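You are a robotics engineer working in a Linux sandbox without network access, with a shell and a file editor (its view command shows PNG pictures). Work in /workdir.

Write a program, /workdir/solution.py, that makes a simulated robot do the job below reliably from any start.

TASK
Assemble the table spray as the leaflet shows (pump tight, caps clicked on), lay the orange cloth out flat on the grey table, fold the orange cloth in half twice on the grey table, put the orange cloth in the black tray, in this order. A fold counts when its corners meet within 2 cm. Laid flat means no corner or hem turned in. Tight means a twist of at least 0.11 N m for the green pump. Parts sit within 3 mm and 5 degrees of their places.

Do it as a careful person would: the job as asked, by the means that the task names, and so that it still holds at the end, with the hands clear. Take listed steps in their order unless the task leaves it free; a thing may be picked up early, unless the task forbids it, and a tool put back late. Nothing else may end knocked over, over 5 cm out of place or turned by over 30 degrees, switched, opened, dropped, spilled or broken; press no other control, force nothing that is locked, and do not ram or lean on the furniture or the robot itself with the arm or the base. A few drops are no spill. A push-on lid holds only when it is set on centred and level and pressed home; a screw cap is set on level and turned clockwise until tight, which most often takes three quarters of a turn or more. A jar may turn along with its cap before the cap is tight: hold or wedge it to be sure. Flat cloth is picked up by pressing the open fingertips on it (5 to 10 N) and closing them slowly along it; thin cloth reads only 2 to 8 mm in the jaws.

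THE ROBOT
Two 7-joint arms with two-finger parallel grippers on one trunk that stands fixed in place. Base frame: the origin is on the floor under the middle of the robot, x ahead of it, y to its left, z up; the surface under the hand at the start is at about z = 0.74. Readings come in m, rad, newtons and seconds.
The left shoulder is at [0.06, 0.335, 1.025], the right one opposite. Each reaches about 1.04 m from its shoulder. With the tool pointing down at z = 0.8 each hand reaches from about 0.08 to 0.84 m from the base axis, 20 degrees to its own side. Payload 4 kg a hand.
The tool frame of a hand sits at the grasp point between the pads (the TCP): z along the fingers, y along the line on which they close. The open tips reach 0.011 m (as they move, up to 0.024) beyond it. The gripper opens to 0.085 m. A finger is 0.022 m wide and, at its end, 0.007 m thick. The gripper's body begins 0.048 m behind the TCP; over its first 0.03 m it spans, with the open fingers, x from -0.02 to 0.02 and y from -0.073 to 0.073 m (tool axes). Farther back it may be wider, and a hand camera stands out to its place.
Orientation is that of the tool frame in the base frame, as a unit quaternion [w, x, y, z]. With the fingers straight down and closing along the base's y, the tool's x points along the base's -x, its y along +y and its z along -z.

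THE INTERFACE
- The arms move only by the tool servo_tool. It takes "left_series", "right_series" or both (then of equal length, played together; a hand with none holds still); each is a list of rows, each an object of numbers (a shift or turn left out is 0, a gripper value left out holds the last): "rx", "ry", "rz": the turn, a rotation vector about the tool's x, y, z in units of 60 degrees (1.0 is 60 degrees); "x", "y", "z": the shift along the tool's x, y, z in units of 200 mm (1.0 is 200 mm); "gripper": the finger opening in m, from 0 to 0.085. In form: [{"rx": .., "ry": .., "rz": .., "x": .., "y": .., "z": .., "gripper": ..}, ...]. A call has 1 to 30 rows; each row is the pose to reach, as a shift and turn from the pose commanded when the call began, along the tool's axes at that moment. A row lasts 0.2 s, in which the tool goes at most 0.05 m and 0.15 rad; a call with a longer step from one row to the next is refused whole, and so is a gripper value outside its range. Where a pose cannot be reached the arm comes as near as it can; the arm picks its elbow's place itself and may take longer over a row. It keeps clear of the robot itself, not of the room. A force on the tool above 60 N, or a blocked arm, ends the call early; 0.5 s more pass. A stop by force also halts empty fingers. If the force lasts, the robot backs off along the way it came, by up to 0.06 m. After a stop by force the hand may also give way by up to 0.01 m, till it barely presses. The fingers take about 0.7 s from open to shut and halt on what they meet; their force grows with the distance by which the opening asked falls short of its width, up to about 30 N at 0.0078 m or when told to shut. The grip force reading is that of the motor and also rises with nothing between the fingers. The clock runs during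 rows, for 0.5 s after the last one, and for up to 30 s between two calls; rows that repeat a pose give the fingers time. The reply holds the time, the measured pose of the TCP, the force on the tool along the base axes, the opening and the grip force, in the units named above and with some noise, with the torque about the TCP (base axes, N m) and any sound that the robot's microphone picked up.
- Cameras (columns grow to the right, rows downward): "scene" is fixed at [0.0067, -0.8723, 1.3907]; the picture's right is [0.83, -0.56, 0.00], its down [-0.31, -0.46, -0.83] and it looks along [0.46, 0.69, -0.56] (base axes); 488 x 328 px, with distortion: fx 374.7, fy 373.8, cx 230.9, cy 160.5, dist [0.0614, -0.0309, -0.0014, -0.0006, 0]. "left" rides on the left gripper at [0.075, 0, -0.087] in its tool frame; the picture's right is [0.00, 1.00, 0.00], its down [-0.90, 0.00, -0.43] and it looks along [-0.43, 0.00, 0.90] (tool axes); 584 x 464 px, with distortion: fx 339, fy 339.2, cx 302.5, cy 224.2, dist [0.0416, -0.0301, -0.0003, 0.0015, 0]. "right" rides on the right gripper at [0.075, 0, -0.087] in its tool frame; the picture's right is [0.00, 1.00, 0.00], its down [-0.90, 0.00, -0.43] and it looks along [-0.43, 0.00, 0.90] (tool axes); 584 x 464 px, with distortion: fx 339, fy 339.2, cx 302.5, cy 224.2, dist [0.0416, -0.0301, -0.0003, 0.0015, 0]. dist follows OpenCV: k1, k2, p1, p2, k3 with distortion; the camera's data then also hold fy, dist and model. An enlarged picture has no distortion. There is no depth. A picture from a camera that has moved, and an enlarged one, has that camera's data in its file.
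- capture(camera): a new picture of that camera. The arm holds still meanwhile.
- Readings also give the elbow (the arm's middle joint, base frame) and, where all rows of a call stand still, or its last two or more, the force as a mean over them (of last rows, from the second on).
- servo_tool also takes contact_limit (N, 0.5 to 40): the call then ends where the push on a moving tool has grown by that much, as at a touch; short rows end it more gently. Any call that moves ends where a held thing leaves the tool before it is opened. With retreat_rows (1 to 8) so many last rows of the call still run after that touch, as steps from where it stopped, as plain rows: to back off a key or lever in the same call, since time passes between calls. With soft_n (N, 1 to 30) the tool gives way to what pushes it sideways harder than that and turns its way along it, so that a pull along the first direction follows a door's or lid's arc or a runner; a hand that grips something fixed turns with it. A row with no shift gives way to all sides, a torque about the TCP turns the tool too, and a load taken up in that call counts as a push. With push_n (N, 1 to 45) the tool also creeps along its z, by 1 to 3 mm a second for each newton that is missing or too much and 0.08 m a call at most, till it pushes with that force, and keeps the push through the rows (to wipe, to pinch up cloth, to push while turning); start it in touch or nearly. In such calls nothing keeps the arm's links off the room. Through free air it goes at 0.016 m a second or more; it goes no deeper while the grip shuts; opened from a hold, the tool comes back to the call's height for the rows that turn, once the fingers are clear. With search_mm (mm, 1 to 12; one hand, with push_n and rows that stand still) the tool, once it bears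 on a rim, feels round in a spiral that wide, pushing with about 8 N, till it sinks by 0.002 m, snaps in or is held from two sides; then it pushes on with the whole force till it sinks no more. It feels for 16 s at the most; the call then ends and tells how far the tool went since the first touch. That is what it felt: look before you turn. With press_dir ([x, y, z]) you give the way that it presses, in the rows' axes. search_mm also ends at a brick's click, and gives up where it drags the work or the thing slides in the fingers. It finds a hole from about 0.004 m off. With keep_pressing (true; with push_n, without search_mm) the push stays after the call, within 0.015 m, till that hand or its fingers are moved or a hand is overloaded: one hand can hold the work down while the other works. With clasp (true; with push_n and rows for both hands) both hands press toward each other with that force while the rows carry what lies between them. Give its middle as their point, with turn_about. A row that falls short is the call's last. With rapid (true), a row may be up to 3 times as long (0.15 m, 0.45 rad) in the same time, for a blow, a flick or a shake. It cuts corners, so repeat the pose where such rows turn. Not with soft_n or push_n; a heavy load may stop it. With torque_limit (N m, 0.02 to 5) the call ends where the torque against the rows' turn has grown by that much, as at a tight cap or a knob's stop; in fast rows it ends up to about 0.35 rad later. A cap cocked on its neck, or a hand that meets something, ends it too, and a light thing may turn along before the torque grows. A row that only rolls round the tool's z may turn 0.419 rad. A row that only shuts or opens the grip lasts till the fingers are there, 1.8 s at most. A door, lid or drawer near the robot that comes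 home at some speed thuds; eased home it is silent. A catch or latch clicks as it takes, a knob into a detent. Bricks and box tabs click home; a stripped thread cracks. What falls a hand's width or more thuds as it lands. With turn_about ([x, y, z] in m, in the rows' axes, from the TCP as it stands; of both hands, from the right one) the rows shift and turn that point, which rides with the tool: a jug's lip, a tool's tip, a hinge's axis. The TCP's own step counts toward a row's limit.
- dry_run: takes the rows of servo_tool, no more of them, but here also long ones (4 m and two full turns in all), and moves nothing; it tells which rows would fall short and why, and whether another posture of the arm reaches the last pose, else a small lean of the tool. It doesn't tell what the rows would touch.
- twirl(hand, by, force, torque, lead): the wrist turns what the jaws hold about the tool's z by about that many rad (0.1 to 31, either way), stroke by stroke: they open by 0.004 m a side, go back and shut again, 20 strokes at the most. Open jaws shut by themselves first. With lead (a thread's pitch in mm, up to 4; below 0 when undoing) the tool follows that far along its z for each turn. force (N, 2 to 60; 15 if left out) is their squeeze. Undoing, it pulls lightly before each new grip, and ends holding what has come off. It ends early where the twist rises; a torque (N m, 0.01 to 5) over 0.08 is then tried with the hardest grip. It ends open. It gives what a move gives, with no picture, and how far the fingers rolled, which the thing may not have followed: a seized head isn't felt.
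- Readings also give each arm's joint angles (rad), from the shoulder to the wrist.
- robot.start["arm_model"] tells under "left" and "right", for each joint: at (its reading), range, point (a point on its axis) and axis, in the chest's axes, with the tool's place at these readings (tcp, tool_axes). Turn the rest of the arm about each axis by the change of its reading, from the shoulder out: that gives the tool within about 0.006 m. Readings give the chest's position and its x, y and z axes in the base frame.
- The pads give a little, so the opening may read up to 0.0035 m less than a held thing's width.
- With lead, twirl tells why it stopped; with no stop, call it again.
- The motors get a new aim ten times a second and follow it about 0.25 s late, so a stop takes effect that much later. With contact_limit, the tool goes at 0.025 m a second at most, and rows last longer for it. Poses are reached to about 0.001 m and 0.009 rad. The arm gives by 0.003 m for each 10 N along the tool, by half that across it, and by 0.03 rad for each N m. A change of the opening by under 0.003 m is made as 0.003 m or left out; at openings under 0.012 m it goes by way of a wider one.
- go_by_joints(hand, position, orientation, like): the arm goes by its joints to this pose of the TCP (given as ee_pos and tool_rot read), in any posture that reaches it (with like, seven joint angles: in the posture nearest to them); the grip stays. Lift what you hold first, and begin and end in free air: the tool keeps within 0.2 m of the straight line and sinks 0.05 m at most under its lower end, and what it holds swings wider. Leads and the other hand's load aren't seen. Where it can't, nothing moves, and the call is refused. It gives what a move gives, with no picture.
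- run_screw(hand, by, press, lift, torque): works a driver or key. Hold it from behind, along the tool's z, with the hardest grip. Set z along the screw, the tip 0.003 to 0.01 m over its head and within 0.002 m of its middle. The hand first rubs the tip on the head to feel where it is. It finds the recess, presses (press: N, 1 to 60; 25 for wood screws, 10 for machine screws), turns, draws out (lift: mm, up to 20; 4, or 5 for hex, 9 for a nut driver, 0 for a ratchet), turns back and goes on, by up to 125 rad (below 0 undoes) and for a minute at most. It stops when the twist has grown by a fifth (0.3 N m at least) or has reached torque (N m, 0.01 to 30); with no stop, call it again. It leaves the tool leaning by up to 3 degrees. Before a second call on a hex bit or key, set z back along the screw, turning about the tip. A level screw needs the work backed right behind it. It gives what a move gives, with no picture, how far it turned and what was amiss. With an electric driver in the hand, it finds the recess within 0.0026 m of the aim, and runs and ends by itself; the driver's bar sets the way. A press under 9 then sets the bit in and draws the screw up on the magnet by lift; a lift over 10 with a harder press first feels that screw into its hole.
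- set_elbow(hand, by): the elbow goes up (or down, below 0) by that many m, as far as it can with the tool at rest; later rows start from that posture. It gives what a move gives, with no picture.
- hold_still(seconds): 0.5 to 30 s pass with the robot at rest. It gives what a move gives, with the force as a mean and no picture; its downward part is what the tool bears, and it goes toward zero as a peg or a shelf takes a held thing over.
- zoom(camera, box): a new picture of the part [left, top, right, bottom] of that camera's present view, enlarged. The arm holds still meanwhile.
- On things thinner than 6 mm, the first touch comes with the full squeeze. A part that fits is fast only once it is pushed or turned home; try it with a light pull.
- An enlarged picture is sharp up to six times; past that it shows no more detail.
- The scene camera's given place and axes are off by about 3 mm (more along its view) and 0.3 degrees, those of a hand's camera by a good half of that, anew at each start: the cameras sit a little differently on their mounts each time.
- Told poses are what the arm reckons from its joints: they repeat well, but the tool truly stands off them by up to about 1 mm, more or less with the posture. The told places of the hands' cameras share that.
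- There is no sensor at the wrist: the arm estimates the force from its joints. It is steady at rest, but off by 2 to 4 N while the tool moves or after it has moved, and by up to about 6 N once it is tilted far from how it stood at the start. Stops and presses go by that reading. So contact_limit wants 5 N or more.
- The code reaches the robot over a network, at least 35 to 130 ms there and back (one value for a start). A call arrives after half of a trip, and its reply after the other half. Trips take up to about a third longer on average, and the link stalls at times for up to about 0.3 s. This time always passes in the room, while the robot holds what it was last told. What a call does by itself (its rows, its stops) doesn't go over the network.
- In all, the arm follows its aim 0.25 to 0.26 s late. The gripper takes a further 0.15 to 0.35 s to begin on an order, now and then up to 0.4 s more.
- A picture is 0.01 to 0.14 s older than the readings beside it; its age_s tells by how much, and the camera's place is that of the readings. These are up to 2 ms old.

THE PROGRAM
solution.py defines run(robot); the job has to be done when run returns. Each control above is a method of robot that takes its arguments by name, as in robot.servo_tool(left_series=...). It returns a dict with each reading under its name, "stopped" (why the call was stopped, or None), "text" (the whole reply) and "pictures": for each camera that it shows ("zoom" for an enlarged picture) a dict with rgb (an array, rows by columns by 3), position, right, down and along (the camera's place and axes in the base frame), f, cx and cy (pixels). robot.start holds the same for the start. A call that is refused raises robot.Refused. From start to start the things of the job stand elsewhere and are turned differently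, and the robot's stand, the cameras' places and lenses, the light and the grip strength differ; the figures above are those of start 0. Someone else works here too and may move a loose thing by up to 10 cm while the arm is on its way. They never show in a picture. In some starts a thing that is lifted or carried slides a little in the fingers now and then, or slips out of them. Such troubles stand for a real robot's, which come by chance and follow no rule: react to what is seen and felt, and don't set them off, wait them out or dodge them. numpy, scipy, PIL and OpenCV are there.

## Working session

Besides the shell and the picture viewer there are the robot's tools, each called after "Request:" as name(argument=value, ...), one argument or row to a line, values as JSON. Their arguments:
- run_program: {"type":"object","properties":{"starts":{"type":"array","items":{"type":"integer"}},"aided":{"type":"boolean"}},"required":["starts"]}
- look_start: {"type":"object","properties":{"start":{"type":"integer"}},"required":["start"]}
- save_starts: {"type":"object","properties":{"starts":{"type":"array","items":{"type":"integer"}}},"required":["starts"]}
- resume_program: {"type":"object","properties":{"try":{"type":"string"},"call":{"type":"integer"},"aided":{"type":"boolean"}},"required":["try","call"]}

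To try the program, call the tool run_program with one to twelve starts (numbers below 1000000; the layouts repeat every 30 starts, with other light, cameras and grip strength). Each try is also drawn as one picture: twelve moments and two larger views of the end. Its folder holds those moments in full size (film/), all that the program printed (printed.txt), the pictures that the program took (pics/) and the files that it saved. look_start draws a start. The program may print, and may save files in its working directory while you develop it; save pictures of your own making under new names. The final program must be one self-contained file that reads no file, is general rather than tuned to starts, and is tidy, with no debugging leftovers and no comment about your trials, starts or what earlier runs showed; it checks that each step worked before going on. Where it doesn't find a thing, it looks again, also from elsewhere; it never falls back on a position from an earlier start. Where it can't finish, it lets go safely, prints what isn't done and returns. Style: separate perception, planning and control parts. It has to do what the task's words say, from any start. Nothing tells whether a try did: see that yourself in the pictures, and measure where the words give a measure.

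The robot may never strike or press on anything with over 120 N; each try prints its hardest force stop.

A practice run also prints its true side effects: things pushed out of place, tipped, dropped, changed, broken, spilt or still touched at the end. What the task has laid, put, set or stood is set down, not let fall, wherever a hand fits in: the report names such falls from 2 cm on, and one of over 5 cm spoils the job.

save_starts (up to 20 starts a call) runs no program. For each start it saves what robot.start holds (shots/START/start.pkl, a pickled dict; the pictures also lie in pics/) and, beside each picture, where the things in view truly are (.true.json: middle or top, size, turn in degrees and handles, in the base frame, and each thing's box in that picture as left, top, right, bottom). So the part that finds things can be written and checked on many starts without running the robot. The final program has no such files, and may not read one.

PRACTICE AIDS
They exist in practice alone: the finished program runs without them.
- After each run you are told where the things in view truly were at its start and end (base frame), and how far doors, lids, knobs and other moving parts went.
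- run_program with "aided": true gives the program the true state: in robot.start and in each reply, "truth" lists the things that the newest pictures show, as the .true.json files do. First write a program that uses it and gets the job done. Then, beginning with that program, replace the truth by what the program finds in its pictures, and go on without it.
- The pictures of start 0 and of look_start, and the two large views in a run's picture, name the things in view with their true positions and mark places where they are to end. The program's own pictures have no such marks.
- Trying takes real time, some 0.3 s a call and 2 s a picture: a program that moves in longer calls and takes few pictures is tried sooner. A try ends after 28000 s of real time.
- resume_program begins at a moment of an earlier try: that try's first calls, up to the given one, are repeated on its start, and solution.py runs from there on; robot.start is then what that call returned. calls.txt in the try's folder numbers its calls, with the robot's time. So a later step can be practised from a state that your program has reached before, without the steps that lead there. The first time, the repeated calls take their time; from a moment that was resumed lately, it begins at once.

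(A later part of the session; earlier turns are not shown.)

```bash
cd /workdir && cat src/43_assembly*; cat dev/common.py dev/rec.py dev/clothrec.py dev/asm1.py dev/cyc2.py dev/starts.py
```

```text
class Assembly:
    """Puts the ring, the pump, the button and the cover on the bottle."""

    def __init__(self, arms, room):
        self.arms, self.room = arms, room
        self.hold = None                          # the right hand's pose while it has the bottle
        self.squint = np.zeros(2)                 # the left camera's error, in axes that turn with the hand
        self.top = BOTTLE                         # the part whose mark shows on the bottle
        self.seated = None                        # the left hand's pose once the part in it is on its seat
        self.tilt = 0.0                           # of the left hand against the part in it

    # ---- looking

    def sight(self, part, xy, height, yaw):
        """The exact place of the part's mark, if it is near xy."""
        for _ in range(3):
            self.arms.go({"left": sight_pose(xy, height, yaw)})
            view = self.arms.capture("left")
            clearness, seen = find_part([view], part, xy - 0.05, xy + 0.05, height=height)
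            if clearness < FAINT_MARK:
                return None
            if norm(seen - view.origin[:2]) < 0.0055:
                seen = centre_mark(self.arms.zoom("left", view, on_table([seen], height), 50), part, seen, height)
                return None if seen is None else seen - self.squint @ [heading(yaw), heading(yaw + 90)]
            xy = seen
        return None

    def still_there(self, side, part, xy, height):
        """A last glance before the hand goes down."""
        view = self.arms.capture(side)
        (here, _), (around, seen) = (find_part([view], part, xy - span, xy + span, height=height) for span in (0.005, 0.04))
        log("GLANCE", side, part.name, round(here, 2), round(around, 2), mm(seen - xy))
        return around > 0.5 * FAINT_MARK and (here > 0.85 * around or norm(seen - xy) < 0.012)

    @property
    def top_height(self):
        return self.top.seat + self.top.mark_height

    def find_bottle(self, yaw=None):
        """Measures where the bottle stands, and looks round if it has gone."""
        room = self.room
        for attempt in range(4):
            way = yaw if yaw is not None else plan_attitude(
                lambda yaw, _: [sight_pose(room.places[BOTTLE], self.top_height, yaw)], 0.04, room.solids(), self.hold)[1]
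            xy = self.sight(self.top, room.places[BOTTLE], self.top_height, way)
            if xy is not None:
                room.note(BOTTLE, xy)
                return xy
            self.look_round(BOTTLE, attempt)
        raise Trouble("the bottle is not to be seen standing")

    def calibrate(self):
        """Measures the bottle from two opposite sides; half the difference is the camera's error."""
        room = self.room
        for _ in range(3):
            yaw = plan_attitude(lambda yaw, _: [sight_pose(room.places[BOTTLE], BOTTLE.height, yaw + turn)
                                                for turn in (0.0, 180.0)], 0.085, room.solids())[1]
            first, second = self.find_bottle(yaw), self.find_bottle(yaw + 180.0)
            if norm(first - second) < 0.011:
                self.squint = np.array([heading(yaw), heading(yaw + 90)]) @ (first - second) / 2
                return room.note(BOTTLE, (first + second) / 2)
        raise Trouble("the camera's pictures do not agree")

    def look_round(self, missed, attempt):
        """Finds the loose things anew, each time from other places; every other time, not where one was missed."""
        self.let_bottle_go()
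        room, views = self.room, look_down(self.arms, ["left"], VIEW_SHIFTS[attempt % len(VIEW_SHIFTS)])["left"]
        for part in {missed, *room.places}:
            mark = (self.top, self.top_height) if part is BOTTLE else (part, None)
            ruled_out = [room.places[part]] if part is missed and part in room.places and attempt % 2 else []
            note_part(room, views, part, *mark, ruled_out)

    def search(self, part, attempt):
        """Looks round for a loose part; if that did not help, moves the cloth, which may lie on it."""
        if attempt % 3 == 1 and part is not PUMP:
            self.let_bottle_go()
            ClothWork(self.arms, self.room).move_aside()
        self.look_round(part, attempt)

    # ---- the bottle

    def shift_bottle(self, spot, yaw):
        """Carries the bottle to the spot, so near the table that it would stay upright if it slipped."""
        arms, room = self.arms, self.room
        grasp = grip_pose(BOTTLE, room.places[BOTTLE], room.bottle_height - BOTTLE.height, yaw)
        goal = grasp.shifted(np.r_[spot - room.places[BOTTLE], 0.0])
        if self.close_on(self.top, room.places[BOTTLE], self.top_height, grasp, 0.062):
            arms.move("left", grasp.raised(0.004), speed=0.004)
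            arms.move("left", goal.raised(0.004), speed=0.012, contact_limit=8)
            arms.move("left", arms.pose("left").at_z(goal.p[2] - 0.002), speed=0.002, contact_limit=5)
            room.note(BOTTLE, arms.pose("left").p[:2])
        arms.grip("left", 0.062)
        arms.move("left", arms.pose("left").raised(0.07), speed=GENTLE)
        self.find_bottle()

    def hold_bottle(self):
        arms, room = self.arms, self.room
        for _ in range(4):
            margin, pose = plan_hold(room.places[BOTTLE], room)
            log("HOLD", margin, bearing(pose.lean), norm(pose.lean))
            if margin < -0.004:
                break
            if (arms.go({"right": pose.raised(room.bottle_height + 0.012)}, 0.085)
                    and self.still_there("right", self.top, room.places[BOTTLE], self.top_height)):
                if not arms.move("right", pose, speed=0.015, contact_limit=12)["stopped"]:
                    arms.stand(["right"], [0.056, 0.05, 0.046, 0.042, 0.0, 0.0])
                self.hold = pose
                arms.busy.add("right")
                if self.gripping("right", BOTTLE):
                    return
                self.let_bottle_go()
            self.find_bottle()
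        raise Trouble("the bottle cannot be held")

    def let_bottle_go(self):
        if self.hold is not None:
            self.arms.go({"left": parked("left")})
            self.arms.grip("right", 0.085)
            self.arms.move("right", self.hold.raised(self.room.bottle_height + 0.012), speed=GENTLE)
            self.hold = None
            self.arms.busy.clear()

    # ---- the parts

    def gripping(self, side, part):
        return -0.0045 < self.arms.opening(side) - 2 * part.radius < 0.0015

    def close_on(self, part, xy, height, grasp, opening):
        """Goes down round the part whose mark is at xy and that height, and shuts the fingers."""
        arms = self.arms
        if not (arms.go({"left": grasp.raised(0.06)}, opening) and self.still_there("left", part, xy, height)):
            return False
        for _ in range(2):
            if arms.miss("left", grasp) > 0.002:
                arms.move("left", grasp, speed=SLOW, contact_limit=7)
        if arms.miss("left", grasp) > 0.002:
            return False
        arms.settle("left", grasp)
        return arms.grip("left", 0.0) > 0.008

    def take(self, part):
        arms, room = self.arms, self.room
        for attempt in range(8):
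            if part not in room.places:
                self.search(part, attempt)
                continue
            margin, yaw, tilt = plan_pick(part, room, self.hold)
            if margin < min(0.006, plan_pick(part, room, None)[0]):
                self.let_bottle_go()
                margin, yaw, tilt = plan_pick(part, room, None)
            log("PICK", part.name, margin, yaw, tilt)
            xy = self.sight(part, room.places[part], part.stands + part.mark_height, yaw)
            if xy is None:
                self.search(part, attempt)
                continue
            room.note(part, xy)
            grasp = grip_pose(part, xy, part.stands, yaw, tilt)
            if self.close_on(part, xy, part.stands + part.mark_height, grasp, open_for(part)) and self.gripping("left", part):
                arms.move("left", grasp.raised(0.095 if part is PUMP else 0.01), speed=0.012)
                if self.gripping("left", part):
                    del room.places[part]
                    self.tilt = tilt
                    return
            arms.grip("left", open_for(part))
        raise Trouble(f"the {part.name} cannot be taken")

    def bring(self, part):
        """Lowers the part onto the bottle till it bears; tells whether it is still in the hand."""
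        arms, room = self.arms, self.room
        for _ in range(4):
            if self.hold is None:
                self.find_bottle()
                self.hold_bottle()
            yaw = plan_fitting(part, room, self.hold, self.tilt)
            xy = self.find_bottle(yaw)
            if self.hold is not None:
                above = grip_pose(part, xy, room.bottle_height + 0.008, yaw, self.tilt)
                self.seated = grip_pose(part, xy, part.seat, yaw, self.tilt)
                arms.move("left", above.at_z(max(arms.pose("left").p[2], above.p[2])), above, speed=GENTLE)
                arms.settle("left", above, 0.0003)
                HOOK("above", part)
                if self.gripping("left", part):
                    arms.move("left", self.seated, speed=0.004, contact_limit=6)
                HOOK("bears", part)
                return self.gripping("left", part)
        raise Trouble("the bottle does not stay in the hand")

    def short_of_seat(self):
        return self.arms.pose("left").p[2] - self.seated.p[2]

    def push(self, force, rows=8, **options):
        down = [float(value) for value in self.arms.pose("left").axes.T @ -UP]
        self.arms.stand(["left"], [0.0] * rows, push_n=force, press_dir=down, **options)

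    def feel_in(self, force, enough):
        """Feels for the way in, in ever wider spirals, till the part is that near its seat."""
        for width in (3, 6):
            if self.short_of_seat() > enough:
                self.push(force, 3, search_mm=width)

    def leave(self, part):
        self.arms.grip("left", 2 * part.radius + 0.012)
        self.arms.move("left", self.arms.pose("left").raised(0.06), speed=GENTLE)
        self.room.bottle_height = max(self.room.bottle_height, part.seat + part.height)
        HOOK("left", part)

    def slip_on(self, part):
        self.feel_in(5, 0.003)
        self.leave(part)
        return True

    def twirl(self, by, torque):
        """Turns the pump; tells whether the twist rose to that torque."""
        reply = self.arms.call("twirl", hand="left", by=by, force=15.0, torque=torque, lead=math.copysign(3.0, by))
        return "twist" in (reply["stopped"] or "")

    def screw_on(self, part):
        self.feel_in(6, 0.0095)
        tight = any(self.twirl(16.0, 0.16) for _ in range(2))
        if tight:
            self.twirl(0.5, 0.25)
        self.leave(part)
        return tight

    def clicked(self):
        return any("snap" in sound or "click" in sound for sound in self.arms.sounds)

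    def click_on(self, part):
        """Pushes the cap home; if no click is heard, presses it with the fingertips and feels how high it stands."""
        arms = self.arms
        arms.sounds.clear()
        self.push(14)
        if not self.clicked():
            self.push(22)
            self.feel_in(22, 0.0025)
        self.leave(part)
        if self.clicked():
            return True
        top = fingertips(self.room.places[BOTTLE], part.seat + part.height, self.seated.yaw)
        arms.grip("left", 0.0)
        arms.move("left", top.raised(0.015), top.raised(-0.003), speed=0.004, contact_limit=6)
        pressed = arms.pose("left").p[2] > top.p[2] - 0.002
        if pressed:
            self.push(28, 10)
        home = pressed and abs(arms.pose("left").p[2] - top.p[2]) < 0.002
        arms.move("left", self.seated.raised(0.06), speed=GENTLE, grip=open_for(part))
        return home

    def gap_below(self, part):
        """How far the part stands off its seat, by comparison with the ring; None if it is not on the bottle."""
        xy = self.room.places[BOTTLE]
        if part is BUTTON:                        # it shows only from above
            return 0.0 if self.still_there("left", part, xy, part.seat + part.height) else None
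        view = self.arms.capture("right")
        gap, ring_gap = gap_below(view, part, xy), gap_below(view, RING, xy)
        log("RAWGAP", gap, ring_gap)
        return None if None in (gap, ring_gap) else gap - min(ring_gap, 0.007)

    def take_again(self, part, gap):
        """Grips a part that sits on the bottle but is not fast; a pump that went on askew is undone."""
        arms = self.arms
        arms.move("left", self.seated.raised(0.05), self.seated.raised(gap), speed=SLOW, grip=open_for(part))
        arms.grip("left", 0.0)
        if part is PUMP and gap > 0.002:
            self.twirl(-8.0, 0.3)
            arms.grip("left", 0.0)
            self.push(5)

    def mount(self, part, fasten):
        """Fits the part and checks it; one that got lost on the way is looked for on the table."""
        for attempt in range(3):
            self.take(part)
            for _ in range(3 if self.bring(part) else 0):
                fast, gap = fasten(part), self.gap_below(part)
                log("GAP", part.name, fast, gap)
                if gap is None:
                    break
                if fast and gap < 0.0025:
                    return
                self.take_again(part, gap)
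            self.arms.grip("left", open_for(part))
            self.look_round(part, attempt)
        raise Trouble(f"the {part.name} does not go on")

    def run(self):
        self.calibrate()
        station = plan_station(self.room)
        if station is not None:
            self.shift_bottle(*station)
        for part, fasten in ((RING, self.slip_on), (PUMP, self.screw_on), (BUTTON, self.click_on), (COVER, self.click_on)):
            self.mount(part, fasten)
            if part in (PUMP, COVER):
                self.top = part
        self.let_bottle_go()
        self.find_bottle()

    def set_aside(self, mat):
        """Takes the finished spray out of the cloth's way."""
        def worth(spot):
            return min(spot[1] - mat.y, 0.33) - 0.05 * norm(spot - self.room.places[BOTTLE])

        for _ in range(2):
            plan = next(plan_shift(self.room, worth), None) if worth(self.room.places[BOTTLE]) < 0.27 else None
            if plan is not None and worth(plan[0]) > worth(self.room.places[BOTTLE]) + 0.02:
                self.shift_bottle(*plan)

import pickle, time
_LOG=open('log.txt','w')
def log(*a): print(*a,file=_LOG,flush=True)
TRUTH={}
np.set_printoptions(precision=4,suppress=True,linewidth=200)
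def start_id(robot):
    p=np.array(robot.start['left_ee_pos']+robot.start['right_ee_pos'])
    return int(np.argmin(np.abs(np.array(STARTS)-p).sum(1)))
_call=Arms.call
_N=[0]
def _logged(self,control,**kw):
    rep=_call(self,control,**kw); _N[0]+=1
    for t in rep.get('truth') or []: TRUTH[t['name']]=t
    if control not in('capture','zoom'):
        sides=[s for s in SIDES if s+'_series' in kw or kw.get('hand')==s]
        opt={k:v for k,v in kw.items() if not k.endswith('series')}
        s=''.join(f" {h[0].upper()} {rep[h+'_ee_pos']} y{self.pose(h).yaw:.0f} l{np.round(self.pose(h).lean)} e{np.round((np.array(rep[h+'_elbow'])-elbow_place(h,self.pose(h)))*100).astype(int).tolist()} J{np.round(rep[h+'_joint angles'],1).tolist()} F{rep[h+'_wrist_force']} o{rep[h+'_opening']} g{rep[h+'_finger_force']:.0f}" for h in sides)
        extra={k:v for k,v in rep.items() if not k.startswith(('left_','right_','chest','left joints','right joints')) and k not in('text','truth','pictures','time_s','stopped') and not k.startswith('stopped in')}
        log(f"  [{_N[0]}] {rep['time_s']} {control[:5]} {opt or ''}{s} {(rep['stopped'] or '').replace('the force on the tool changed by as much as was asked','TOUCH').replace('stopped in row','r').split('; the commanded pose now')[0][:160]} {extra or ''}")
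    return rep
Arms.call=_logged
def cl(tag=''):
    t=TRUTH['orange cloth']; log('CLOTH',tag,t['own_corners'],t['lies_open'],t['top_z']); return np.array(t['own_corners'])
def snap(arms,cam,name,box=None):
    pic=arms.call('capture',camera=cam)['pictures'][cam] if box is None else arms.call('zoom',camera=cam,box=[int(b) for b in box])['pictures']['zoom']
    pickle.dump((pic,dict(TRUTH)),open(f'{_N[0]:03d}_{name}.pkl','wb')); return pic
def tipshot(arms,side,name,w=70):
    return snap(arms,side,name,[302-w,275-w*0.9,302+w,275+w*0.7])
def sym(side,p,closing,lean=(0,0)):
    c=[Pose(p,closing+k,np.array(lean,float)) for k in(90,-90)]
    return min(c,key=lambda q:abs(wrist_roll(side,q)))
_cap,_zoom=Arms.capture,Arms.zoom
SAVE=[True]
def _save(v,kind):
    if SAVE[0]: pickle.dump((_PIC[0],dict(TRUTH),v.grey),open(f'{_N[0]:03d}_{kind}.pkl','wb'))
    return v
_PIC=[None]; _vinit=View.__init__
def _init(self,p,grey=None): _PIC[0]=p; _vinit(self,p,grey)
View.__init__=_init
Arms.capture=lambda s,*a,**k:_save(_cap(s,*a,**k),'cap')
Arms.zoom=lambda s,*a,**k:_save(_zoom(s,*a,**k),'zoom')
def mm(a): return np.round(np.array(a)*1000).astype(int).tolist()
def spread(tag):
    C=np.array(TRUTH['orange cloth']['own_corners']); d=(C-C.mean(0))[:,:2]
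    log('SPREAD',tag,mm(d),'z',mm(C[:,2]-TABLE_Z),'max',mm(max(norm((a-b)[:2]) for a in C for b in C)),TRUTH['orange cloth']['lies_open']); return max(norm((a-b)[:2]) for a in C for b in C)
import json
_J=open('data.jsonl','w'); CTX={}; ASIDE=[0.0]
def corners(): return np.array(TRUTH['orange cloth']['own_corners'])
def rec(**k):
    t=TRUTH['orange cloth']; print(json.dumps(dict(CTX,n=_N[0],C=t['own_corners'],open=t['lies_open'],top=t['top_z'],**k),default=lambda a:np.asarray(a).tolist()),file=_J,flush=True)
def MARK(tag,**k):
    rec(tag=tag,**k); log('MARK',tag,k,mm(corners()-[0,0,TABLE_Z]),TRUTH['orange cloth']['lies_open'],TRUTH['orange cloth']['top_z'])
def SEEN(tag,c):
    q,g=c.quadrangle(); C=corners()
    rec(tag='seen'+tag,quad=q,gaps=g,area=c.area,hem=c.hem.mean(),seams=len(c.seams),whole=bool(c.whole))
    log('SEEN',tag,'sides',mm(side_lengths(q)),'gaps',mm(g),'area %.4f hem %.2f'%(c.area,c.hem.mean()),len(c.seams),c.whole,'tc',len(c.true_corners()),'| true',mm(side_lengths(C[:,:2])),TRUTH['orange cloth']['lies_open'])
def err1():
    C=corners()[:,:2]; return min(max(norm(C[0]-C[1]),norm(C[2]-C[3])),max(norm(C[0]-C[3]),norm(C[1]-C[2])))
def err2():
    C=corners()[:,:2]; return max(norm(a-b) for a in C for b in C)
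NM=dict(zip(PARTS,("white mister bottle","yellow neck ring","green pump","spray button","blue cover")))
def HOOK(tag,part):
    t=TRUTH.get(NM[part]); b=TRUTH.get(NM[BOTTLE])
    if t and b: log('HOOK',tag,part.name,'rel',mm(np.array(t['centre'][:2])-b['centre'][:2]),'off',mm(t['foot_top_z'][0]-TABLE_Z-part.seat),'tilt',t['tilt'],'| bottle tilt',b['tilt'])
def assemble(robot):
    arms=Arms(robot)
    room=survey(arms); log('ROOM',room.edge,room.leaflet,room.tray,{p.name:x for p,x in room.places.items()})
    room.mat=plan_mat(room.edge,room.fixtures()); log('MAT',room.mat,room.left_end)
    A=Assembly(arms,room); A.run(); log('SQUINT',A.squint)
    A.set_aside(room.mat); room.mat=plan_mat(room.edge,room.solids()); log('BOTTLE',room.places[BOTTLE],room.mat,arms.state['time_s'])
    return arms,room
import traceback
LIMIT=1150
F1,F2=FIRST_FOLD,SECOND_FOLD
def pick(rng,base,**opts): return replace(base,**{k:float(rng.choice(v)) for k,v in opts.items()})
def cycles(arms,room,rng):
    global FIRST_FOLD,SECOND_FOLD
    W=ClothWork(arms,room); W.look_at_tray(); log('TRAY',room.tray)
    for k in range(9):
        if k:
            if arms.state['time_s']>LIMIT: return
            CTX.update(stage='undo'); W.shake_out()
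        CTX.clear(); CTX.update(cycle=k,stage='lay'); W.flatten(); ASIDE[0]=0.0
        FIRST_FOLD=pick(rng,F1,inset=[0.018,0.035],arc=[0.28,0.38])
        CTX.update(stage='f1',knack=FIRST_FOLD.__dict__)
        for _ in range(2):
            cloth=W.fold_once(); CTX['way']=W.spine; SEEN('f1',cloth); log('ERR1',mm(err1()),FIRST_FOLD)
            if not lies_flat(cloth): break
        if err1()>0.022: continue
        SECOND_FOLD=pick(rng,F2,opening=[0.04,0.044],arc=[0.3,0.4]); SECOND_FOLD=replace(SECOND_FOLD,flap=SECOND_FOLD.opening-0.011)
        a=float(rng.choice([0,0.015,0.03])); ASIDE[0]=-a*np.sign(W.spine[0])
        CTX.update(stage='f2',knack=dict(SECOND_FOLD.__dict__,aside=a),way1=W.spine)
        for _ in range(2):
            cloth=W.fold_again(); CTX['way']=W.spine; SEEN('f2',cloth); log('ERR2',mm(err2()),a,SECOND_FOLD)
            if cloth.area<0.04: break
        if err2()>0.03: continue
        CTX.update(stage='st',way0=W.spine)
        for _ in range(2):
            cloth=W.stow(); CTX['way']=W.spine; SEEN('st',cloth); log('ERRS',mm(err2()),mm(cloth.centre-room.tray.xy),arms.state['time_s'])
            if norm(cloth.centre-room.tray.xy)<0.05: break
def run(robot):
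    try:
        arms,room=assemble(robot)
        cycles(arms,room,np.random.default_rng(int(abs(robot.start['left_ee_pos'][0]*1e4)+room.cloth.area*1e7)))
    except Exception: log('FAILED',traceback.format_exc())
STARTS=[[0.4357, 0.1471, 1.056, 0.4301, -0.1626, 1.122], [0.4827, 0.2486, 1.0714, 0.4534, -0.0777, 1.107], [0.5101, 0.3114, 1.0326, 0.4459, -0.1134, 1.1265], [0.4111, 0.2063, 1.1302, 0.4416, -0.1293, 1.0994], [0.436, 0.1458, 1.0697, 0.4083, -0.2112, 1.1283], [0.5073, 0.541, 1.0516, 0.3759, -0.0153, 1.1165], [0.4386, 0.3209, 1.1255, 0.3729, -0.048, 1.1348], [0.4682, 0.4678, 1.1005, 0.3736, -0.0389, 1.137], [0.4998, 0.2126, 1.0536, 0.4977, -0.2167, 1.0399], [0.375, 0.5025, 1.1259, 0.3764, 0.0041, 1.1246], [0.4343, 0.1503, 1.1282, 0.4177, -0.1904, 1.1059], [0.4201, 0.4487, 1.141, 0.375, -0.0307, 1.126], [0.4339, 0.4533, 1.1211, 0.3763, 0.0125, 1.0646], [0.4512, 0.3031, 1.0832, 0.3727, -0.0462, 1.1044], [0.4787, 0.3815, 1.0397, 0.447, -0.1076, 1.1148], [0.4577, 0.2939, 1.0782, 0.4437, -0.1204, 1.0891], [0.4872, 0.4594, 1.0467, 0.45, -0.0937, 1.1067], [0.388, 0.2469, 1.1361, 0.4473, -0.1073, 1.1216], [0.5027, 0.2063, 1.0488, 0.4115, -0.2062, 1.1303], [0.436, 0.1457, 1.0662, 0.4075, -0.2124, 1.1296], [0.488, 0.2391, 1.0385, 0.4512, -0.0883, 1.0843], [0.4759, 0.3911, 1.1101, 0.376, 0.0048, 1.0899], [0.4289, 0.4571, 1.1166, 0.3751, -0.0145, 1.133], [0.4885, 0.3935, 1.0915, 0.3751, -0.0285, 1.074], [0.4464, 0.3104, 1.072, 0.4548, -0.0672, 1.0361], [0.4252, 0.3396, 1.1222, 0.3738, -0.0421, 1.103], [0.4129, 0.203, 1.1121, 0.4174, -0.1925, 1.0823], [0.4374, 0.1414, 1.0854, 0.4193, -0.1887, 1.1211], [0.4126, 0.2031, 1.1179, 0.5225, -0.1482, 1.0375], [0.4131, 0.2024, 1.1214, 0.4507, -0.0914, 1.0447]]
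```

```bash
cd /workdir && sed -n '/^class Knack/,/^def swing_round/p' src_old/32_plan_cloth.py; sed -n '/folding it/,$p' src_old/42_cloth_work.py; sed -n '/taking hold/,/laying it flat/p' src_old/42_cloth_work.py; cat tools/t12.py tools/t29.py tools/t32.py tools/t13.py; ls; ls runs 2>/dev/null | tail -30
```

```text
class Knack:
    """How a crease is pinched up and laid down again."""
    opening: float
    press: float
    hanging: float                                # the cloth's length below the fingertips
    drag: float = 0.055
    lean: float = 0.0                             # of the fingers toward the trailing cloth, at the end
    low: float = 0.012
    lead: float = 0.0                             # by which the half that ends underneath is taken longer
    release: float = 0.03
    inset: float = 0.016
    taut: float = 0.0
    speed: float = 0.011


def crease_route(middle, front, end, way, offset, tilt, twist, knack):
    """The route of a hand that holds a crease offset to the left of its middle, as seen toward front: it lifts
    the cloth, turns front into way, and lays it down with the middle at end."""
    turn = nearest_turn(bearing(way) - bearing(front), 0.0)
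    start, top = end - way * (knack.hanging + knack.drag), knack.hanging + 0.04

    def hand(xy, height, share, opening=0.0):
        ahead = heading(bearing(front) + turn * share)
        aside = left_of(ahead) * np.sign(offset)
        return fingertips(xy + aside * (abs(offset) + knack.taut * (height > 0)), height,
                          bearing(front) + turn * share + twist, -aside * tilt, opening)

    last = hand(end, 0.0, 1.0)
    return [hand(middle, 0.0, 0.0, knack.opening), hand(middle, 0.03, 0.0), hand(middle, top, 0.0),
            *(hand(middle + (start - middle) * share, top, share) for share in (0.33, 0.67)),
            *stroke(last.p[:2] + last.axes[:2, 2] * tip_reach(0.0), way, knack.hanging, knack.drag, last.yaw, last.lean,
                    (knack.lean / 2, knack.lean), knack.low)]


def plan_fold(middle, length, fronts, mat, solids, knack):
    """(margin, way, routes) for folding the cloth in half across one of the fronts. Both hands pinch up a ridge
    of that length; the crease is laid down toward way, and the half that lay toward front ends underneath."""
    def rate(front, way, spot, sign):
        choices = {side: [crease_route(middle - front * knack.lead / 2, front, spot + way * 0.055, way,
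                                       hand * sign * (length / 2 - knack.inset), tilt, twist, knack)
                          for twist in (90.0, -90.0) for tilt in ((0.0,) if length > 0.2 else (0.0, 10.0, 20.0))]
                   for side, hand in zip(SIDES, (1, -1))}
        margin, routes = best_together(choices, knack.opening, solids)
        return (min(margin, 0.01) - 2e-5 * abs(nearest_turn(bearing(way) - bearing(front), 0.0)) - 0.001 * way[1],
                (margin, way, routes))

    def options(spot):
        for front in fronts:
            for way in (heading(angle) for angle in ((0, 180) if length > 0.2 else range(0, 360, 45))):
                for sign in (1, -1):
                    if way @ front > -0.3 and min(left_of(front)[1] * sign, left_of(way)[1] * sign) > -0.4:
                        yield rate(front, way, spot, sign)

    return best(option for shift in (0.0, 0.04) for option in options(mat.centre + AHEAD * shift))[1]


def plan_stow(spine, outward, depth, goal, ways, floor, solids, knack, aside=0.0, trail=0.0):
    """(margin, way, route) for the right hand, which takes the folded cloth by its spine and lays it round goal."""
    bite = knack.opening - knack.inset

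    def rate(way, twist):
        end = goal + way * (depth / 2 - bite - 0.004) + left_of(way) * aside
        route = crease_route(spine - outward * bite + left_of(outward) * aside, outward, end, way, 0.0, 0.0, twist,
                             replace(knack, hanging=depth - bite + 0.3 * abs(aside)))
        route = [fingertips(spine - outward * (bite - knack.opening / 2) + left_of(outward) * aside, 0.0, route[0].yaw,
                            -outward * knack.lead, knack.opening),
                 route[1], *(pose.raised(0.03) for pose in route[2:6]), *(pose.raised(floor) for pose in route[6:])]
        if trail:
            first, last = route[1], route[-1]
            lifted = first.shifted(np.r_[outward * 0.01, trail - 0.03])
            entry = last.shifted(np.r_[-way * 0.16, 0.0]).at_z(lifted.p[2])
            route = [route[0], first, lifted, entry, *(last.shifted(np.r_[-way * back, 0.0]).at_z(z) for back, z in (
                (0.1, lifted.p[2]), (0.05, lifted.p[2]), (0.012, last.p[2] + 0.008))), last]
        opened = route[-1].shifted(np.r_[way * knack.release / 2, -knack.low])
        margin = min(route_fitness("right", route, 0.0, solids), fitness("right", [route[0], opened], knack.opening, solids))
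        return min(margin, 0.004) + 0.001 * way @ outward - 1e-5 * abs(wrist_roll("right", route[0])), (margin, way, route)

    return best(rate(way, twist) for way in ways for twist in (90.0, -90.0))[1]


def swing_round(held, goals):
__name__='x'
exec(open('/workdir/tools/t6.py').read())
import time
ASIDE=[0.0]
def rect(c,a,b): return c+np.array([[a,b],[-a,b],[-a,-b],[a,-b]])/2
for i in range(30):
    room=room_of(i)
    if room is None: print(i,'-'); continue
    S=room.fixtures(); t=time.time(); mat=plan_mat(room.edge,S); c=mat.centre; S[1]=replace(S[1],hollow=True)
    sq=np.array([(x, y) for x in np.linspace(-1, 1, 7) for y in np.linspace(-1, 1, 7)]) * CLOTH_SIDE / 2
    s=f"{i:2d} e{room.edge:.2f} c{np.round(c,2)} room {[round(1000*float(x.distance(on_table(c+sq,0.005)).min())) for x in room.fixtures()]} top {1000*(c[0]-0.1475-room.edge):.0f}"
    for way in (plan_first_edge(rect(c,0.295,0.295),room.tray,S),):
        m,(o,r)=plan_turn_over(rect(c,0.295,0.295),way,S,FIRST_FOLD,True); s+=f" || {way[0]} f1 {m*1000:+.0f} {[round(norm(x[-1].lean)) for x in r.values()]}"
        c2=c-way*0.074
        m,(o,r)=plan_turn_over(rect(c2,0.147,0.295),-LEFTWARD,S,SECOND_FOLD,False); s+=f" f2 {m*1000:+.0f} {list(r)[0][0]}"
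        m,(w,r)=plan_stow(rect(c2+LEFTWARD*0.074,0.147,0.147),-LEFTWARD,room.tray,S,STOWING); s+=f" st {m*1000:+.0f} {bearing(w):.0f} to {bearing(r[3].p-r[2].p):.0f}/{norm(r[3].p-r[2].p):.2f}"
    print(s,'%.1f'%(time.time()-t))
exec(open('/workdir/tools/lib.py').read())
import json
mm=lambda a: np.round(np.array(a)*1000).astype(int).tolist()
which=sys.argv[1]
for d in sys.argv[2:]:
    R=[json.loads(l) for l in open(d+'/data.jsonl')]
    for i,r in enumerate(R):
        if r['tag']!='seen'+which: continue
        j=i-1
        while not R[j]['tag'].startswith('seen'): j-=1
        b=R[j]; mid={x['tag']:x for x in R[j+1:i]}; C0=np.array(b['C']); C=np.array(r['C']); way=np.array(r['way']); k=r['knack']; s=f"{d[-3:]} {r['n']:3d} "
        jaws=mm(mid['pinched']['jaws']) if 'pinched' in mid else None
        if which=='f1':
            o=np.argsort(C0[:,:2]@way); low=sorted(o[:2],key=lambda i:C0[i,1]); up=sorted(o[2:],key=lambda i:C0[i,1])
            D=(C[up]-C[low]); moved=(C[low]-C0[low])[:,:2]
            print(s,f"w{way[0]:+.0f} i{k['inset']} a{k['arc']} jaws{jaws} lag",mm(D[:,:2]@way),'y',mm(D[:,1]),'z',mm(C[up,2]-TABLE_Z),'base',mm(moved@way),mm(moved[:,1]),'len0',mm((C0[up]-C0[low])[:,:2]@way),'sides',mm(side_lengths(np.array(r['quad']))),'seams',r['seams'])
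        if which=='f2':
            op=-np.array(r['way1']); e=np.argsort(C0[:,:2]@way); low=sorted(e[:2],key=lambda i:C0[i,2]); up=sorted(e[2:],key=lambda i:-C0[i,2]); o=low+up
            dd=C[o,:2]-C[o[:2],:2].mean(0)
            print(s,f"w{k['opening']} a{k['arc']} s{k['aside']} jaws{jaws} max",mm(max(norm(a-b) for a in dd for b in dd)),'lag',mm(dd@way),'side',mm(dd@op),'z',mm(C[o,2]-TABLE_Z),'base',mm((C[o[:2],:2]-C0[o[:2],:2]).mean(0)@way),'sides',mm(side_lengths(np.array(r['quad']))),r['seams'])
        if which=='st':
            w0=np.array(r['way0']); o=np.argsort(C0[:,2]); f=lambda C,w:(mm((C[o,:2]-C[o[0],:2])@w)[1:],mm((C[o,:2]-C[o[0],:2])@left_of(w))[1:])
            mx=lambda C:mm(max(norm((a-b)[:2]) for a in C for b in C))
            print(s,f"jaws{jaws} turn {bearing(way)-bearing(w0):.0f} max {mx(C0)}->{mx(C)}",*f(C0,w0),'->',*f(C,way),'sides',mm(side_lengths(np.array(r['quad']))),r['seams'])
exec(open('/workdir/tools/lib.py').read())
import json
mm=lambda a: np.round(np.array(a)*1000).astype(int).tolist()
for d in sys.argv[1:]:
    R=[json.loads(l) for l in open(d+'/data.jsonl')]
    for i,r in enumerate(R):
        if r['tag']!='seenst': continue
        j=i-1
        while not R[j]['tag'].startswith('seen'): j-=1
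        k=j
        while R[k]['tag']!='seenf1': k-=1
        w0=np.array(r['way0']); w1=np.array(r['way']); Cs=np.array(R[k]['C']); e=np.argsort(Cs[:,:2]@np.array(R[j]['way']))
        o=sorted(e[:2],key=lambda i:Cs[i,2])+sorted(e[2:],key=lambda i:-Cs[i,2]); s=f"{d[-3:]} {r['n']}"
        for x in R[j:i]:
            C=np.array(x['C'])[o]; w=w0 if x['tag'] in('seenf2','pinched') else w1
            s+=f" {x['tag'][:4]} {mm((C[1:,:2]-C[0,:2])@w)}"+(f"z{mm(C[:,2]-TABLE_Z)}" if x['tag'] in('free',) else '')
        print(s,'jaws',mm([x for x in R[j:i] if x['tag']=='pinched'][0]['jaws']))
exec(open('/workdir/tools/lib.py').read())
import json
ims=[]
for d in sys.argv[2:]:
    for l in open(d+'/data.jsonl'):
        r=json.loads(l)
        if r['tag'] in sys.argv[1].split(','):
            v,T=load(glob.glob(f"{d}/{r['n']:03d}_*.pkl")[0]); v=load(glob.glob(f"{d}/{r['n']:03d}_*.pkl")[0],pickle.load(open(glob.glob(f"{d}/{r['n']:03d}_*.pkl")[0],'rb'))[2])[0]
            C=np.array(r['C']); c=np.mean(r['quad'],0); half=0.11 if r['area']<0.03 else 0.19
            im=ortho(v,np.clip(v.rgb[...,::-1]*150,0,255),c,half,half/190,0.008).astype(np.uint8).copy()
            for k,p in enumerate(C):
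                q=((c-p[:2])+half)/(half/190); cv2.circle(im,(int(q[1]),int(q[0])),2,[(255,0,0),(0,160,0),(0,0,0),(255,255,255)][k],-1)
            cv2.putText(im,f"{d[-7:]} {r['n']} {r['stage']}",(3,14),0,0.45,(0,255,255),1); ims.append(im[:380,:380])
sheet(ims,'/workdir/v/a.png',4,1.0,['']*len(ims))
__pycache__
dev
log.txt
pics
runs
shots
solution.py
src
src_old
start0
tools
v
024_start64
024_start65
024_start66
024_start67
024_start68
024_start69
024_start70
024_start71
024_start72
025_start60
026_start5
027_start60
028_start60
029_start60
030_start60
031_start60
032_start60
033_start60
034_start101
034_start102
034_start107
034_start110
034_start113
034_start115
034_start118
034_start93
034_start94
034_start95
034_start96
034_start99
```

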